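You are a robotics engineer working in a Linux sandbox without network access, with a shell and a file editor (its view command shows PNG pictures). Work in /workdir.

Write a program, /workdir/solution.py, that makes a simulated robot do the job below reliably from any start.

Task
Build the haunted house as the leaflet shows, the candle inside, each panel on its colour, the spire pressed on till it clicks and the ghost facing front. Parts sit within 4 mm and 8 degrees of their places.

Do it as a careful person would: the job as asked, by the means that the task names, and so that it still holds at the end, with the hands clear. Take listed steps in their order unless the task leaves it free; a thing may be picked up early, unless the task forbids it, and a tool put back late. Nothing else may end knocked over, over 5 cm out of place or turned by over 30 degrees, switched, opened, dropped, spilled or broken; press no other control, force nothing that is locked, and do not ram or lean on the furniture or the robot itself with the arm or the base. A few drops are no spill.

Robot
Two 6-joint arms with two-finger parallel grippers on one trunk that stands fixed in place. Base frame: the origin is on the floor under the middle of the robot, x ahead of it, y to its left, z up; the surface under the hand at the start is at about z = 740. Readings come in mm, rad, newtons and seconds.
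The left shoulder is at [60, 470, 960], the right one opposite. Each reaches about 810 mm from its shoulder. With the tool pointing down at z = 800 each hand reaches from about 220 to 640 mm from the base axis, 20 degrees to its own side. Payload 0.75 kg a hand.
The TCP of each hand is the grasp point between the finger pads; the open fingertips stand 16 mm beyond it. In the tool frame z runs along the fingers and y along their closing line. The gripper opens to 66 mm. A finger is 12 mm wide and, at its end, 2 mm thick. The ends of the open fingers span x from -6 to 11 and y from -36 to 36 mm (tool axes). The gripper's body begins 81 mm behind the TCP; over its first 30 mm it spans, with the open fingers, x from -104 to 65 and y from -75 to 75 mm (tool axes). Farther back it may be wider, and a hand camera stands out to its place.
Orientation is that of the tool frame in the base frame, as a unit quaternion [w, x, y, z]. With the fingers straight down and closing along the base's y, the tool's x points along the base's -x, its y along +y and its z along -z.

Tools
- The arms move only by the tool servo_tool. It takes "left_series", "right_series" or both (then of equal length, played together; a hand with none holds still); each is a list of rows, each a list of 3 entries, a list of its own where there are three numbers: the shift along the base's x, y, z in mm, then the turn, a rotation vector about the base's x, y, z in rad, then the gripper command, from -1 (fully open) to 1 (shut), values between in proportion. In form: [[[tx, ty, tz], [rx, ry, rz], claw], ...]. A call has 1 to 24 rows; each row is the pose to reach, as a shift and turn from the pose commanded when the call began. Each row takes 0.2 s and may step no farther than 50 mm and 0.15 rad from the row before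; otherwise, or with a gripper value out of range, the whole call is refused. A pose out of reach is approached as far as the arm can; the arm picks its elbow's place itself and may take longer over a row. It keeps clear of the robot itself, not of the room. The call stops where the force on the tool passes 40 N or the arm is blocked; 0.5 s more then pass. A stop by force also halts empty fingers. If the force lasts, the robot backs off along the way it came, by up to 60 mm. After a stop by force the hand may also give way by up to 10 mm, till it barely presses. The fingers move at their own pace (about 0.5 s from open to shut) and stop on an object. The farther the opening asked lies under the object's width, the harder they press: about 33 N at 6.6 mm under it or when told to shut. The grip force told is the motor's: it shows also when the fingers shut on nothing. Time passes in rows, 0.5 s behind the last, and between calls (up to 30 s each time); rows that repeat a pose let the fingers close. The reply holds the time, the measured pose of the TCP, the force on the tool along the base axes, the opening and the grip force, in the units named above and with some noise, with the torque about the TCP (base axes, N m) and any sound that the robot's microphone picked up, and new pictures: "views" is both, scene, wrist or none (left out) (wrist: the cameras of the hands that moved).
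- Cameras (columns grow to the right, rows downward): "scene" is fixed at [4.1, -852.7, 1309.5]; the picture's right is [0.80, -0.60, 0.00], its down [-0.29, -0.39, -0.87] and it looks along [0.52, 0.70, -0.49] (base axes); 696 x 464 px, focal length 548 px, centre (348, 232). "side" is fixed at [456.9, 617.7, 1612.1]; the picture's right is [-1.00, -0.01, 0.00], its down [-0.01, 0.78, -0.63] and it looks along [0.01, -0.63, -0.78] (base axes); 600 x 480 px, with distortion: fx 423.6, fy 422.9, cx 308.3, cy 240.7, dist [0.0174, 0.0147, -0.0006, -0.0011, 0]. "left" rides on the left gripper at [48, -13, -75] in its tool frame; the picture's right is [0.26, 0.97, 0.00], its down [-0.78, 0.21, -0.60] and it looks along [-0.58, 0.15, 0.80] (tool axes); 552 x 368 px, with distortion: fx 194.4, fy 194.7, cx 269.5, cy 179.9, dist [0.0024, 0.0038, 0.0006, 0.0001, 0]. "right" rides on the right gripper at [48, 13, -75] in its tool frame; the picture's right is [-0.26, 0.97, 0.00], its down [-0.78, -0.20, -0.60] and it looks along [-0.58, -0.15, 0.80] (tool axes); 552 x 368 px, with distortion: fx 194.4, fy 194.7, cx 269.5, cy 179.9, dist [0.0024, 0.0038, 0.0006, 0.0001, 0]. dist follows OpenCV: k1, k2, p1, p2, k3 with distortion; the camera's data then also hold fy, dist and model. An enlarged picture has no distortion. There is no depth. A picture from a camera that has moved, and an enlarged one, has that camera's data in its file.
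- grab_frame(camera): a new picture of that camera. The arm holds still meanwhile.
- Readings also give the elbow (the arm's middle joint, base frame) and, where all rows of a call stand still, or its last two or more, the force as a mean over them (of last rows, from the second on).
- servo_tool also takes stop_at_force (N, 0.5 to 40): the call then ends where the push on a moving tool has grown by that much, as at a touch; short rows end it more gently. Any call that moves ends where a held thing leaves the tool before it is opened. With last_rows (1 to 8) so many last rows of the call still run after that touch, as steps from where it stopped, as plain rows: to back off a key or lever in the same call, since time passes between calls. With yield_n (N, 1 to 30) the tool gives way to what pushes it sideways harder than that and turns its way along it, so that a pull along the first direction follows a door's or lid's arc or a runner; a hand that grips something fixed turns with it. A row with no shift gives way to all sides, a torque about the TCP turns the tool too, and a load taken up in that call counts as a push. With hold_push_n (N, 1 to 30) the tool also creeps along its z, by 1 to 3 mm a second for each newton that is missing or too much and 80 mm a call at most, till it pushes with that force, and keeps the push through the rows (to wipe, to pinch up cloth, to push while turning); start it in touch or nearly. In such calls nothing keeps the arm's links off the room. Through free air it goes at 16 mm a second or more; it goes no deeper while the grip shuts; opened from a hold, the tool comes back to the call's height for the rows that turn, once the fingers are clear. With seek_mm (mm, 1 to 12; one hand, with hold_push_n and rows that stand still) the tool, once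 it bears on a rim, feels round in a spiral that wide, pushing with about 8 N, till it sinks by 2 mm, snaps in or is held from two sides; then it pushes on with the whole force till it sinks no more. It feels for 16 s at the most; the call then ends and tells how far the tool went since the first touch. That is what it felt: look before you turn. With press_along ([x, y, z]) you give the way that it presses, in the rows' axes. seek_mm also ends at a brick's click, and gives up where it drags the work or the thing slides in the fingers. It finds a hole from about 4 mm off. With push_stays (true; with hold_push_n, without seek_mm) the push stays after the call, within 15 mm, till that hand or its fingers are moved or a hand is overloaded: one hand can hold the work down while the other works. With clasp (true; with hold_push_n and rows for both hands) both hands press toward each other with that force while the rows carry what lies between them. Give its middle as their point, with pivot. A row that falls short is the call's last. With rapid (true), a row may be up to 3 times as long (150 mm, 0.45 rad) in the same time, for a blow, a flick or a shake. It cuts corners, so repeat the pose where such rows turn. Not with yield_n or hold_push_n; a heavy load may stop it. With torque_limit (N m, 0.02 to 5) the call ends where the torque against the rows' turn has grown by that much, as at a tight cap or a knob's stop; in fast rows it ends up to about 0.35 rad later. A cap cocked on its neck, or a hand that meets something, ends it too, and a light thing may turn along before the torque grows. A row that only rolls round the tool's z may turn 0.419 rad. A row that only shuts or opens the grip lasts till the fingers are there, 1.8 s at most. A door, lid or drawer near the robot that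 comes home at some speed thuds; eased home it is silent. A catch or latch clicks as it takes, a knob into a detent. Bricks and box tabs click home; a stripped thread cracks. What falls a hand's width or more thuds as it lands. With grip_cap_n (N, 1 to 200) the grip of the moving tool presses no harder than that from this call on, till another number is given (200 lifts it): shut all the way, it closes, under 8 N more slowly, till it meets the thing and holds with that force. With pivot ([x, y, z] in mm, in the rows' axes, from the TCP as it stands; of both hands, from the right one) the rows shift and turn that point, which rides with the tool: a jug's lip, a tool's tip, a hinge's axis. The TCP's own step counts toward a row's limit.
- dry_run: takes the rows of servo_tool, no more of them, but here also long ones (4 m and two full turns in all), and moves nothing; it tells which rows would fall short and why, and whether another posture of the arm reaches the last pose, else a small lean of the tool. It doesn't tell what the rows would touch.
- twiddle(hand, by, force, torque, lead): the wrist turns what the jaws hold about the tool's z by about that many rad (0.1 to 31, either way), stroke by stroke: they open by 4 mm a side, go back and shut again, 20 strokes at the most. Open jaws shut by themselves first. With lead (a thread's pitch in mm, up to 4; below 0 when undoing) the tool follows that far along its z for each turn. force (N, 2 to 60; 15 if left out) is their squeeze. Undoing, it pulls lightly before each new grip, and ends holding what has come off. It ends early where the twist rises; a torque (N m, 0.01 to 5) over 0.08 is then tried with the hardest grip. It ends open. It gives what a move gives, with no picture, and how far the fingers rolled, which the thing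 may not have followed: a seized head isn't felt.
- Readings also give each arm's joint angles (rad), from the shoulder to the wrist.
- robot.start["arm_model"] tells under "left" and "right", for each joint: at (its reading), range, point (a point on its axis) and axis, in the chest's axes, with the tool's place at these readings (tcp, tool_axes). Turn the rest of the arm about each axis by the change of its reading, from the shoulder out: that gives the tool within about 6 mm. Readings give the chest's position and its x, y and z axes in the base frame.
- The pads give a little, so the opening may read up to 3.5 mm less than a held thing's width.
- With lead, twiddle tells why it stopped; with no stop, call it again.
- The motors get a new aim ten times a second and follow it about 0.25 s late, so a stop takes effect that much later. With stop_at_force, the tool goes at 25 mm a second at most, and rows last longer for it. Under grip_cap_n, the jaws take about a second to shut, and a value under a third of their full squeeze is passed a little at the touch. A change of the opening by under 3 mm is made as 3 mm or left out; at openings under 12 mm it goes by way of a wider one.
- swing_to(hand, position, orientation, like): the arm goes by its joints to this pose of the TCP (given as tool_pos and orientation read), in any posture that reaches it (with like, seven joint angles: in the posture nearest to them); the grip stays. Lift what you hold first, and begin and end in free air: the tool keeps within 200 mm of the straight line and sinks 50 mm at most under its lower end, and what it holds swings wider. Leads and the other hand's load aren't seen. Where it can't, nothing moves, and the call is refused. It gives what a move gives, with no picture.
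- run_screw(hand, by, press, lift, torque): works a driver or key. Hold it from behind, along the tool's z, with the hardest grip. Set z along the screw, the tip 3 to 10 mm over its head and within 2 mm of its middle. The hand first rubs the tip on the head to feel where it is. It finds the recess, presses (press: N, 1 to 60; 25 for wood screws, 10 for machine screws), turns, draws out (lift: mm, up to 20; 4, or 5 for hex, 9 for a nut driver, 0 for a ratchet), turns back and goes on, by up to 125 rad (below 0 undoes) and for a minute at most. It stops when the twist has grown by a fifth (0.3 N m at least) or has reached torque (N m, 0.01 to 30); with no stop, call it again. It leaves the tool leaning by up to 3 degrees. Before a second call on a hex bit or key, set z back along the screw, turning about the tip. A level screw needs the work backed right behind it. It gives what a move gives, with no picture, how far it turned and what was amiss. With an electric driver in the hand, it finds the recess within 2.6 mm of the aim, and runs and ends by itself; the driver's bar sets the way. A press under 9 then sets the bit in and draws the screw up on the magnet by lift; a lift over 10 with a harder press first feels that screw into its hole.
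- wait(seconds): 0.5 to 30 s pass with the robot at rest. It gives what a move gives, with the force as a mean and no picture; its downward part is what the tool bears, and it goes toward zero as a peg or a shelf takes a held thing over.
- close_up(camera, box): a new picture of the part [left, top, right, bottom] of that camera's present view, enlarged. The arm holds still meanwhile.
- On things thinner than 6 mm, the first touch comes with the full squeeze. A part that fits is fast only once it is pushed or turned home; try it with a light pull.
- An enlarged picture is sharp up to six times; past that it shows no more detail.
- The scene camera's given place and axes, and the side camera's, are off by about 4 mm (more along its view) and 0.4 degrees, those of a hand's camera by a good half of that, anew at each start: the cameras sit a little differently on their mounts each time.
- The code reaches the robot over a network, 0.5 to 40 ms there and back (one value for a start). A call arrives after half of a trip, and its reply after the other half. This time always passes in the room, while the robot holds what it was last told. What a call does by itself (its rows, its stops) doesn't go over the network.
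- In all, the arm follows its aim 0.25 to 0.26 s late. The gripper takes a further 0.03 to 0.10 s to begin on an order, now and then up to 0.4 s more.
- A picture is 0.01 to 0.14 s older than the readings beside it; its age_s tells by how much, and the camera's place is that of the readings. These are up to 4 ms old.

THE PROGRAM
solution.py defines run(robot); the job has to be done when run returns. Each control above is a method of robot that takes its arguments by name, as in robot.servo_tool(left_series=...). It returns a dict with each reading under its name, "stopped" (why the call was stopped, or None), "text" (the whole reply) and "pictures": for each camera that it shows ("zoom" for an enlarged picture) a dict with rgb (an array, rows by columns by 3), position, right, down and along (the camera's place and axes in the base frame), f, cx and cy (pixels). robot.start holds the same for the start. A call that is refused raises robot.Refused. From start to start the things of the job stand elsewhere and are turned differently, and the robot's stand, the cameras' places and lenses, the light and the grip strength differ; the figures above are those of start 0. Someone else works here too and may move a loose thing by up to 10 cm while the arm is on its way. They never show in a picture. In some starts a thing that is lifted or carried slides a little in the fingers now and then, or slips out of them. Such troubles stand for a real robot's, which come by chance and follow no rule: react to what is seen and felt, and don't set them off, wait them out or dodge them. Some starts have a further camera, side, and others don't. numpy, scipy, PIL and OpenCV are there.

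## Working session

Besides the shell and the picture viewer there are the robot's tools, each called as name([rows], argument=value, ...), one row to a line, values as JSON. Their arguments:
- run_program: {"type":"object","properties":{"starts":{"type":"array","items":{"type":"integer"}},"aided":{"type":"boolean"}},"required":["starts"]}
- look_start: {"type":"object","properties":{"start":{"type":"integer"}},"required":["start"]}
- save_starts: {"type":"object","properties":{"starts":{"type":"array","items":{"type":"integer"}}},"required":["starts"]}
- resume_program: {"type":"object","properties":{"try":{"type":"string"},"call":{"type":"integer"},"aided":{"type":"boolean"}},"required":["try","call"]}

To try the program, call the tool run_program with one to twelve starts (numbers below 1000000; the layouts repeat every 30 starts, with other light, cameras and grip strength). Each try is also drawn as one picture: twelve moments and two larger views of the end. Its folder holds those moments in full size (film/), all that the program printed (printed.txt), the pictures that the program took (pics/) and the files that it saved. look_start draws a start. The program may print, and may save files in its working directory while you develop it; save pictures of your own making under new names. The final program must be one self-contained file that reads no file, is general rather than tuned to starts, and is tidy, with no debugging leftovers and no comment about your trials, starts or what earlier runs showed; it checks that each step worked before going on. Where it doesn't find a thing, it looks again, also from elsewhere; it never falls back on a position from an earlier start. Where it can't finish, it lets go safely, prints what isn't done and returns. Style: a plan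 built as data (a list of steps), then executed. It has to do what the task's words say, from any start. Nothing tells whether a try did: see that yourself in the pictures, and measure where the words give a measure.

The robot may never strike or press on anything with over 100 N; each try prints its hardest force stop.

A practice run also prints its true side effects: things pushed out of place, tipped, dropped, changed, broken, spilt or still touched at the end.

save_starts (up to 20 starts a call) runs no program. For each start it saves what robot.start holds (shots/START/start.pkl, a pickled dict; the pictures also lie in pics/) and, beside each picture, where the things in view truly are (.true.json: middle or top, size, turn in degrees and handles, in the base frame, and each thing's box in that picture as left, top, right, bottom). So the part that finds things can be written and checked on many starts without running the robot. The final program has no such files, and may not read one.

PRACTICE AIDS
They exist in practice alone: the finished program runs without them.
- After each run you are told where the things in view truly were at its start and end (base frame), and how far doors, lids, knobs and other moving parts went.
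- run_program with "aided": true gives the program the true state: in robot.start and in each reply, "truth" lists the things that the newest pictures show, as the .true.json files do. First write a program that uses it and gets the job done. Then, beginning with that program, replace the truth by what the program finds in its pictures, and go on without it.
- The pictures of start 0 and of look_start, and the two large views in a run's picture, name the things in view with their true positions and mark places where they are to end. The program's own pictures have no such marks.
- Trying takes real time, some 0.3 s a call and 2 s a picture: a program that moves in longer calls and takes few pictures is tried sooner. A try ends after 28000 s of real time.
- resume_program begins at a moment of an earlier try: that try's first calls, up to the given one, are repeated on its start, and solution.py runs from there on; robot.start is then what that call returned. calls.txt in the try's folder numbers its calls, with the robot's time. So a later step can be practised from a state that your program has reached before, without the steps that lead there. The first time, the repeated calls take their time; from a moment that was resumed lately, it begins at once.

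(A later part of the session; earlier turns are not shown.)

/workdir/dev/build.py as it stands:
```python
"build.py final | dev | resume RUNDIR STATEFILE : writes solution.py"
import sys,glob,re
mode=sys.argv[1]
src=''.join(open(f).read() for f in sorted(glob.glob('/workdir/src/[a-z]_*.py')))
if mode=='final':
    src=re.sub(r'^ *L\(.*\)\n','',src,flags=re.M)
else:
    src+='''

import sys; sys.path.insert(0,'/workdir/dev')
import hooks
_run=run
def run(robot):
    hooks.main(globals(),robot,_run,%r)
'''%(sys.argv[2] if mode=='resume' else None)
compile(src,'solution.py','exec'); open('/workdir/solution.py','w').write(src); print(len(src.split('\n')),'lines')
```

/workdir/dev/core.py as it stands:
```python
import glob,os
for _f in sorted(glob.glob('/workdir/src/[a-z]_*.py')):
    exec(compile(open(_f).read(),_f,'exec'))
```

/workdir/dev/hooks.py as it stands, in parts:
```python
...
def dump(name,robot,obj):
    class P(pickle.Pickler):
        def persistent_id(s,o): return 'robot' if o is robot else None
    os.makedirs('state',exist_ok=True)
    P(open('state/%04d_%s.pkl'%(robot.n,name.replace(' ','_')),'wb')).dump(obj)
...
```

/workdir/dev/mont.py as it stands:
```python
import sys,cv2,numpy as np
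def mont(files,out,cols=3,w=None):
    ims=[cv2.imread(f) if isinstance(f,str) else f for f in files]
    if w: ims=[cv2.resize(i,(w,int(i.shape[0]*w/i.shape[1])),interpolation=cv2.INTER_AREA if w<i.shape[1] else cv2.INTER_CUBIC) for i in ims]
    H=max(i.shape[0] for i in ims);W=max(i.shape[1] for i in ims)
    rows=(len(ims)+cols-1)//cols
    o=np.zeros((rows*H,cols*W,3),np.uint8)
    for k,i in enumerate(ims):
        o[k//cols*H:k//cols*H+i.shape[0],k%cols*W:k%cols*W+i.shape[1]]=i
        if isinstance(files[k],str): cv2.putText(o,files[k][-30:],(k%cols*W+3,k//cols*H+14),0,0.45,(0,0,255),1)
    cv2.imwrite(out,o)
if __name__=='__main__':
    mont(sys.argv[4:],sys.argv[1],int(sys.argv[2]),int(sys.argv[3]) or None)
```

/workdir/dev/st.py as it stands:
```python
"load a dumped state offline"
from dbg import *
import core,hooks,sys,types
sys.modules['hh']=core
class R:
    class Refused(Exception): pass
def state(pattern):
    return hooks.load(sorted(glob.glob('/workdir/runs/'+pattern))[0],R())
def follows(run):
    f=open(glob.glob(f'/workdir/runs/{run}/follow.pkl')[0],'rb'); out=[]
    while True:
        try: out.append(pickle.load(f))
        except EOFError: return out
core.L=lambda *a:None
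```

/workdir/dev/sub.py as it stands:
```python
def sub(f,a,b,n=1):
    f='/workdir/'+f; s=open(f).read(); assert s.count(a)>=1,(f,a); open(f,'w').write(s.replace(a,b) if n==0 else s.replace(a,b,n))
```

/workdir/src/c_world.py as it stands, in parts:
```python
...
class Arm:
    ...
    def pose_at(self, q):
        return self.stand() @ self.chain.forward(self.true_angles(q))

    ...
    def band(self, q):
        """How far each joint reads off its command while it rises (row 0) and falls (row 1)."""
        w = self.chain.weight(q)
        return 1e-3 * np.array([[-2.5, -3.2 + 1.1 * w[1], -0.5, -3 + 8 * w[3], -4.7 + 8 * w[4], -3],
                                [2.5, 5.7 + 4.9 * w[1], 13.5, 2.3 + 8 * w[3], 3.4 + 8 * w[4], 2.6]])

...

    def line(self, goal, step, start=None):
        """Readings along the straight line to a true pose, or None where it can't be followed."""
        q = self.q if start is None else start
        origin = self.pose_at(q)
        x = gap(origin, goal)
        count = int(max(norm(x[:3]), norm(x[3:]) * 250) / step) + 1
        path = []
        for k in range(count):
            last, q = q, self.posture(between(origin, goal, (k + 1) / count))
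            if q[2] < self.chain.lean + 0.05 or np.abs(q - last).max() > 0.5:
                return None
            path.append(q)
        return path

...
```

View /tmp/m.png

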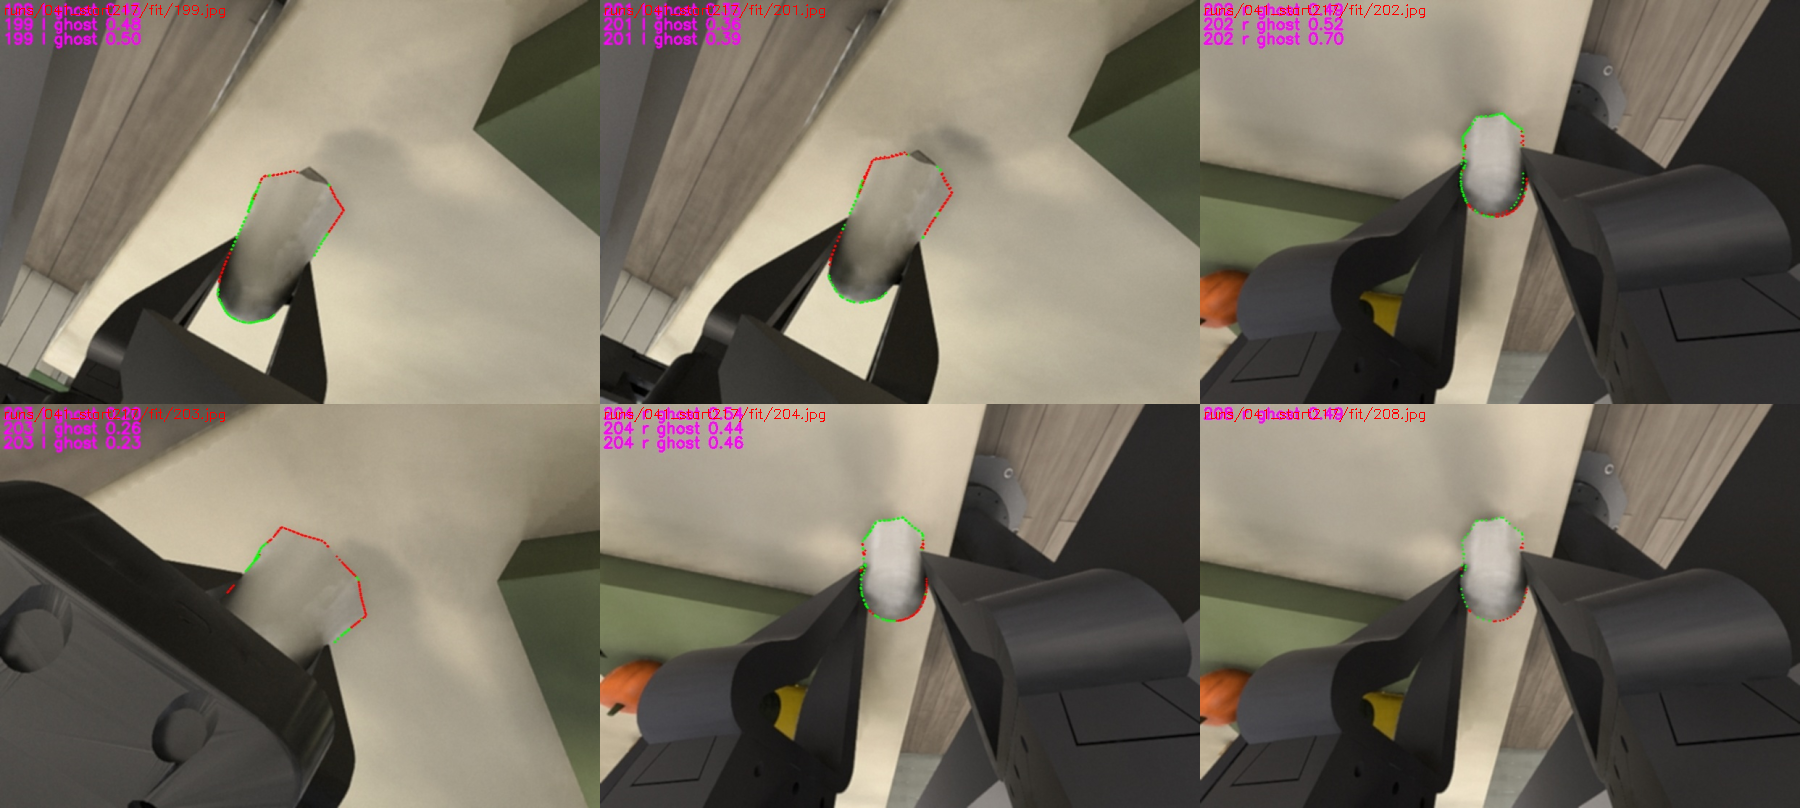

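```bash
cd /workdir/dev; cat > t99.py <<'EOF'
from st import *
import os
rows=[]
for d in sorted(glob.glob('/workdir/runs/03[34]_*')+glob.glob('/workdir/runs/041_*')):
    for f in follows(os.path.basename(d)):
        n=len(f['path'])
        if f['free'] and 2<=n<=4 and not np.any(f['push']):
            rows.append((int(d.split('start')[1]),f['side']=='left',f['path'][-1]-f['q0'],f['q']-f['path'][-1],f['lag'],f['lag0'],f['w'],f['q'],bool(f['held'])))
pickle.dump(rows,open('/tmp/rows.pkl','wb'))
st,side,mv,dq,lag,lag0,w,q,held=map(np.array,zip(*rows)); print(len(rows))
for j in range(6):
    for s in (1,-1):
        m=(s*mv[:,j]>3e-3)&(np.abs(dq).max(1)<.025)&(np.abs(mv[:,j])<.06)
        edges=np.percentile(w[m,j],[0,3,10,30,50,70,90,97,100])
        print('j',j,'dir',s,'n',m.sum(),' '.join('w%.1f:%.1f/%.1f'%(w[k,j].mean(),1e3*np.median(dq[k,j]),1e3*dq[k,j].std()) for a,b in zip(edges,edges[1:]) for k in [m&(w[:,j]>=a)&(w[:,j]<=b)]))
EOF
python t99.py
```

```text
5354
j 0 dir 1 n 1231 w0.0:-0.2/1.8 w0.0:-0.2/1.8 w0.0:-0.2/1.8 w0.0:-0.2/1.8 w0.0:-0.2/1.8 w0.0:-0.2/1.8 w0.0:-0.2/1.8 w0.0:-0.2/1.8
j 0 dir -1 n 1080 w0.0:0.4/1.7 w0.0:0.4/1.7 w0.0:0.4/1.7 w0.0:0.4/1.7 w0.0:0.4/1.7 w0.0:0.4/1.7 w0.0:0.4/1.7 w0.0:0.4/1.7
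j 1 dir 1 n 4395 w4.9:-1.6/2.6 w5.9:-1.1/2.5 w7.0:-1.2/2.6 w8.1:-0.8/2.4 w8.9:-0.3/2.8 w9.6:-0.4/3.3 w10.0:0.1/3.4 w10.3:0.7/3.6
j 1 dir -1 n 230 w6.2:2.1/2.9 w7.3:1.7/3.1 w8.2:1.7/2.7 w8.8:0.3/2.8 w9.3:0.0/3.4 w9.7:0.1/3.9 w10.0:0.2/2.9 w10.3:-0.4/2.7
j 2 dir 1 n 3164 w1.7:-2.7/2.9 w2.3:-2.2/2.9 w3.1:-1.5/3.5 w3.7:-1.2/4.9 w3.9:-0.2/5.6 w4.1:-0.8/6.3 w4.3:0.2/6.2 w4.4:-1.3/6.6
j 2 dir -1 n 1102 w1.4:-4.6/2.9 w2.2:-2.6/3.4 w3.1:-0.8/3.7 w3.6:0.1/4.4 w3.9:0.2/5.3 w4.0:-0.7/5.4 w4.3:3.2/5.6 w4.5:-0.5/4.2
j 3 dir 1 n 1946 w-0.6:-3.0/2.7 w-0.5:-2.0/3.0 w-0.4:-1.5/3.8 w-0.3:-1.5/4.2 w-0.2:-1.0/3.8 w-0.1:-1.7/3.3 w0.1:-1.4/3.2 w0.4:1.0/4.7
j 3 dir -1 n 1328 w-0.5:0.4/3.6 w-0.3:1.1/4.3 w-0.1:1.0/2.9 w0.1:1.7/3.1 w0.2:1.4/3.5 w0.3:2.2/3.9 w0.4:1.5/3.2 w0.5:3.6/3.8
j 4 dir 1 n 177 w-0.7:0.1/2.5 w-0.7:1.4/2.9 w-0.6:1.1/3.0 w-0.4:0.9/3.0 w0.0:0.0/3.6 w0.2:-2.2/4.1 w0.3:0.1/4.0 w0.4:3.4/5.3
j 4 dir -1 n 4610 w-0.6:1.8/3.5 w-0.4:1.1/3.1 w-0.1:0.7/4.0 w0.0:0.1/4.5 w0.1:0.2/4.5 w0.2:0.9/4.7 w0.3:-0.7/4.6 w0.4:-1.4/5.1
j 5 dir 1 n 1485 w-0.0:-1.1/3.5 w-0.0:-0.9/4.3 w-0.0:-1.6/4.3 w-0.0:-1.3/4.3 w0.0:-0.9/4.8 w0.0:-1.8/4.4 w0.0:-2.4/4.9 w0.0:-1.8/4.5
j 5 dir -1 n 2080 w-0.0:1.4/4.7 w-0.0:1.0/4.5 w-0.0:0.8/4.2 w-0.0:1.6/4.3 w0.0:1.0/4.5 w0.0:1.0/4.8 w0.0:1.2/4.2 w0.0:1.5/4.2
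```

```bash
cd /workdir; python - <<'EOF'
import sys; sys.path.insert(0,'dev')
from sub import sub
sub('src/c_world.py',"[[-2.5, -3.2 + 1.1 * w[1], -0.5, -3","[[-2.5, -6.2 + 1.4 * w[1], -4.6 + 0.9 * w[2], -3")
sub('src/c_world.py',"5.7 + 4.9 * w[1], 13.5, 2.3","5.7 + 4.9 * w[1], 6.3 + 1.8 * w[2], 2.3")
sub('src/c_world.py','''    def line(self, goal, step, start=None):
        """Readings along the straight line to a true pose, or None where it can't be followed."""
        q = self.q if start is None else start
        origin = self.pose_at(q)
''','''    def line(self, goal, step):
        """Readings along the straight line to a true pose, or None where it can't be followed."""
        q, origin = self.q, self.pose
''')
EOF
ls runs/041_start211/state | grep tree; echo 3 > dev/nsteps; python dev/build.py resume '041_start211/state/*install_tree.pkl'
```

```text
0673_install_tree.pkl
2665 lines
```

resume_program(try="041_start211", call=673)

```text
start 211: the program ran to its end; ended at 1358 s after 150 calls; force stops 0; side effects: none; picture: runs/042_start211/film.png
truly, at the start (base frame, mm): haunted house base middle [413.0, -73.0, 761.0], turned 88.0 degrees; battery candle middle [456.0, 117.0, 767.0], turned -112.0 degrees; corner post middle [627.0, -316.0, 810.0], turned -101.0 degrees; corner post middle [616.0, -373.0, 810.0], turned -101.0 degrees; corner post middle [605.0, -429.0, 810.0], turned -101.0 degrees; corner post middle [594.0, -486.0, 810.0], turned -101.0 degrees; door panel middle [627.0, 276.0, 795.0], turned -89.0 degrees; bat panel middle [531.0, 275.0, 795.0], turned -89.0 degrees; cat panel middle [675.0, 277.0, 795.0], turned -89.0 degrees; web panel middle [579.0, 276.0, 795.0], turned -89.0 degrees;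 ceiling plate middle [391.0, 416.0, 784.0], turned -93.0 degrees; house roof middle [380.0, -444.0, 775.0], turned -110.0 degrees; bare tree middle [679.0, 153.0, 811.0], turned -89.0 degrees; little ghost middle [523.0, -555.0, 754.0], turned 172.0 degrees; picket fence middle [535.0, 151.0, 773.0], turned -89.0 degrees; picket fence middle [607.0, 152.0, 773.0], turned -89.0 degrees
truly, at the end (base frame, mm): haunted house base middle [413.0, -73.0, 761.0], turned 88.0 degrees; battery candle middle [373.0, -73.0, 785.0], turned -74.0 degrees; corner post middle [422.0, -123.0, 822.0], turned -2.0 degrees; corner post middle [425.0, -23.0, 822.0], turned -2.0 degrees; corner post middle [322.0, -121.0, 822.0], turned -2.0 degrees; corner post middle [325.0, -20.0, 822.0], turned -2.0 degrees; door panel middle [424.0, -73.0, 821.0], turned -92.0 degrees; bat panel middle [375.0, -21.0, 821.0], turned 178.0 degrees; cat panel middle [372.0, -122.0, 821.0], turned -1.0 degrees; web panel middle [323.0, -71.0, 821.0], turned -91.0 degrees; ceiling plate middle [373.0, -72.0, 916.0], turned 88.0 degrees; house roof middle [373.0, -71.0, 913.0], turned -91.0 degrees; bare tree middle [370.0, -180.0, 823.0], turned -91.0 degrees; little ghost middle [442.0, 32.0, 792.0], turned 89.0 degrees; picket fence middle [506.0, -160.0, 785.0], turned -91.0 degrees; picket fence middle [511.0, 9.0, 785.0], turned -92.0 degrees
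The haunted house is built.
time 265 cpu 16
```

```bash
cd /workdir; grep -v " p[0-9]* " runs/042_start211/log.txt | cut -c1-130 | grep -v "stops\|grip\|lifted"; echo 20 > dev/nsteps; python dev/build.py final; python dev/lint.py | head -5; cp solution.py dev/final_043.py; cp -r src src_bak12
```

```text
   0 resume /workdir/runs/041_start211/state/0673_install_tree.pkl 0.023133656528151608
   0 ===== install tree 673 cpu 0
   2 route tree 5.1 14.0 [('left', array([ 318.,   -2., 1071.]), array([ 0.,  0., 75.])), ('right', array([ 367., -181.,  772.]), 
  13 reach miss [0.3 0.3 0. ] [-0.1 -0.3  0. ]
  59 reach miss [ 0.2 -0.3  0.5] [0.  0.1 0.1]
  86 miss 16 [  1.   -0.9 -16.4] [-0.  -0.3 -0.1]
  88 miss 10 [ -0.6  -2.1 -10.9] [-0.1  0.1  0.1]
  89 miss 6 [ 0.4 -1.2 -6.9] [-0.3  0.1 -0.3]
  90 miss 3 [-0.7  0.  -3. ] [0.2 0.1 0.1]
  93    at 0 left [ 1.5  1.7 10. ] [-5.6 -6.  17.1]
  96    at 0 left [0.1 1.8 0.4] [-2.9 -1.2  7.4]
  97 is down [ 0.2  0.1  0.7 -2.8  0.2 -0. ]
 105 PLACED tree [-0.2 -0.1 -0.2  0.1 -0.   0.1]
 105 ===== install fence 1 726 cpu 7
 106 route fence 1 5.5 14.0 [('left', array([ 349.,   -4., 1098.]), array([-28.,   0.,  23.])), ('right', array([ 503., -162.,  77
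 126 reach miss [-0.7  0.5  0. ] [-0.1 -0.3 -0. ]
 157 reach miss [1.4 1.1 0.9] [-0.2  0.3  0.1]
 178 miss 16 [ -1.3  -0.3 -15.6] [-0.   0.1  0.1]
 181 miss 10 [  0.1  -1.2 -10.8] [0.4 0.3 0.1]
 182 miss 6 [ 0.9 -0.4 -6.8] [ 0.3  0.2 -0.1]
 184 miss 3 [ 0.6  0.4 -3.7] [ 0.3  0.1 -0.1]
 186    at 0 left [0.2 0.1 0.3] [-3.7 -0.7  1.7]
 187 is down [ 0.3  0.8  1.2 -0.4 -0.3  0.2]
 193 PLACED fence 1 [-0.3 -0.5 -0.5 -0.   0.2 -0.1]
 193 ===== install fence 2 778 cpu 12
 194 route fence 2 0.6 14.0 [('left', array([507.,   8., 772.]), array([ 0.,  0., 23.]))]
 210 reach miss [-0.8  1.1 -0.3] [ 0.  -0.2  0. ]
 231 miss 16 [  1.   -0.5 -15. ] [-0.2 -0.1  0.1]
 234 miss 10 [ -0.7   0.1 -11.5] [-0.5  0.4 -0.3]
 235 miss 6 [-0.4  1.3 -7.5] [ 0.1 -0.  -0.3]
 237 miss 3 [ 2.6  0.4 -1.8] [ 0.1 -0.4  0.1]
 240 miss 16 [  0.4  -0.4 -14.3] [-0.1 -0.3 -0.2]
 243 miss 10 [-0.2 -0.3 -9.8] [-0.3 -0.2 -0.3]
 244 miss 6 [-0.3 -0.1 -6.7] [-0.1 -0.2 -0.1]
 245 miss 3 [ 1.  -0.5  0.2] [-0.1 -0.5  0.1]
 248    at 0 left [ 0.1 -0.1  0.1] [-4.7  3.3  2.4]
 249 is down [ 0.1  0.2  0.3 -0.1  0.2 -0. ]
 256 PLACED fence 2 [-0.4  0.3 -0.4 -0.  -0.2  0.2]
 265 END 823 cpu 16
2644 lines
never loaded: ['_', 'inspect', 'run']
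undefined: []
unused in survey {'step'}
unused in inspect {'step'}
long []
```

```bash
cd /workdir && cmp solution.py dev/final_043.py && echo same && wc solution.py && python dev/lint.py; cat dev/ends.sh; sed -n 1,40p dev/measure.py
```

```text
same
  2643  15823 132225 solution.py
never loaded: ['_', 'inspect', 'run']
undefined: []
unused in survey {'step'}
unused in inspect {'step'}
long []
[(7, 'import contextlib'), (8, 'import functools'), (9, 'import heapq'), (10, 'import itertools'), (11, 'from dataclasses import dataclass'), (13, 'import cv2'), (14, 'import numpy as np'), (15, 'from scipy.spatial import ConvexHull'), (16, 'from scipy.spatial.transform import Rotation'), (2389, "print(f'{trouble}; trying again')"), (2601, 'print(trouble)'), (2639, "print(f'Stopped: {trouble}. Not done:', ', '.join(f'{left.action} {left.part}' for left in PLAN[number:]))"), (2642, "print('The haunted house is built.')")]
#!/bin/bash
# ends.sh OUT RUN starts... : last three pictures of the program and the last film frame
out=$1; run=$2; shift; shift; F=""
for s in "$@"; do F="$F $(ls runs/${run}_start$s/pics/*.png | sort -V | tail -3 | tr '\n' ' ') $(ls runs/${run}_start$s/film/11_*)"; done
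python dev/mont.py $out 4 450 $F
"rows: start; then x y z turn for base candle 4 posts door bat cat web ceiling roof tree ghost 2 fences"
import sys,numpy as np
S=[('candle',0,40,785,0,0),('p',-50,-10,822,0,90),('p',50,-10,822,0,90),('p',-50,90,822,0,90),('p',50,90,822,0,90),('door',0,-10,821,0,180),('bat',50,40,821,90,180),('cat',-50,40,821,90,180),('web',0,90,821,0,180),('ceiling',0,40,916,0,90),('roof',0,40,913,0,90),('tree',-108,40,823,0,180),('ghost',106,-25.6,792,0,360),('f',-85,-95,785,0,180),('f',85,-95,785,0,180)]
for line in sys.stdin:
    v=np.array(line.split(),float); s=int(v[0]); v=v[1:].reshape(-1,4); b=v[0]; a=np.radians(b[3]); R=np.array([[np.cos(a),-np.sin(a)],[np.sin(a),np.cos(a)]]); out=[]
    for (n,x,y,z,t,m),p in zip(S,v[1:]):
        d=np.linalg.norm(np.r_[(p[:2]-b[:2])@R-(x,y),p[2]-z]); e=abs((p[3]-b[3]-t+m/2)%m-m/2) if m else 0; out.append((d,e,n))
    print(s,'worst shift %.1f mm (%s)'%max((d,n) for d,e,n in out),'worst turn %.0f deg (%s)'%max((e,n) for d,e,n in out))
```

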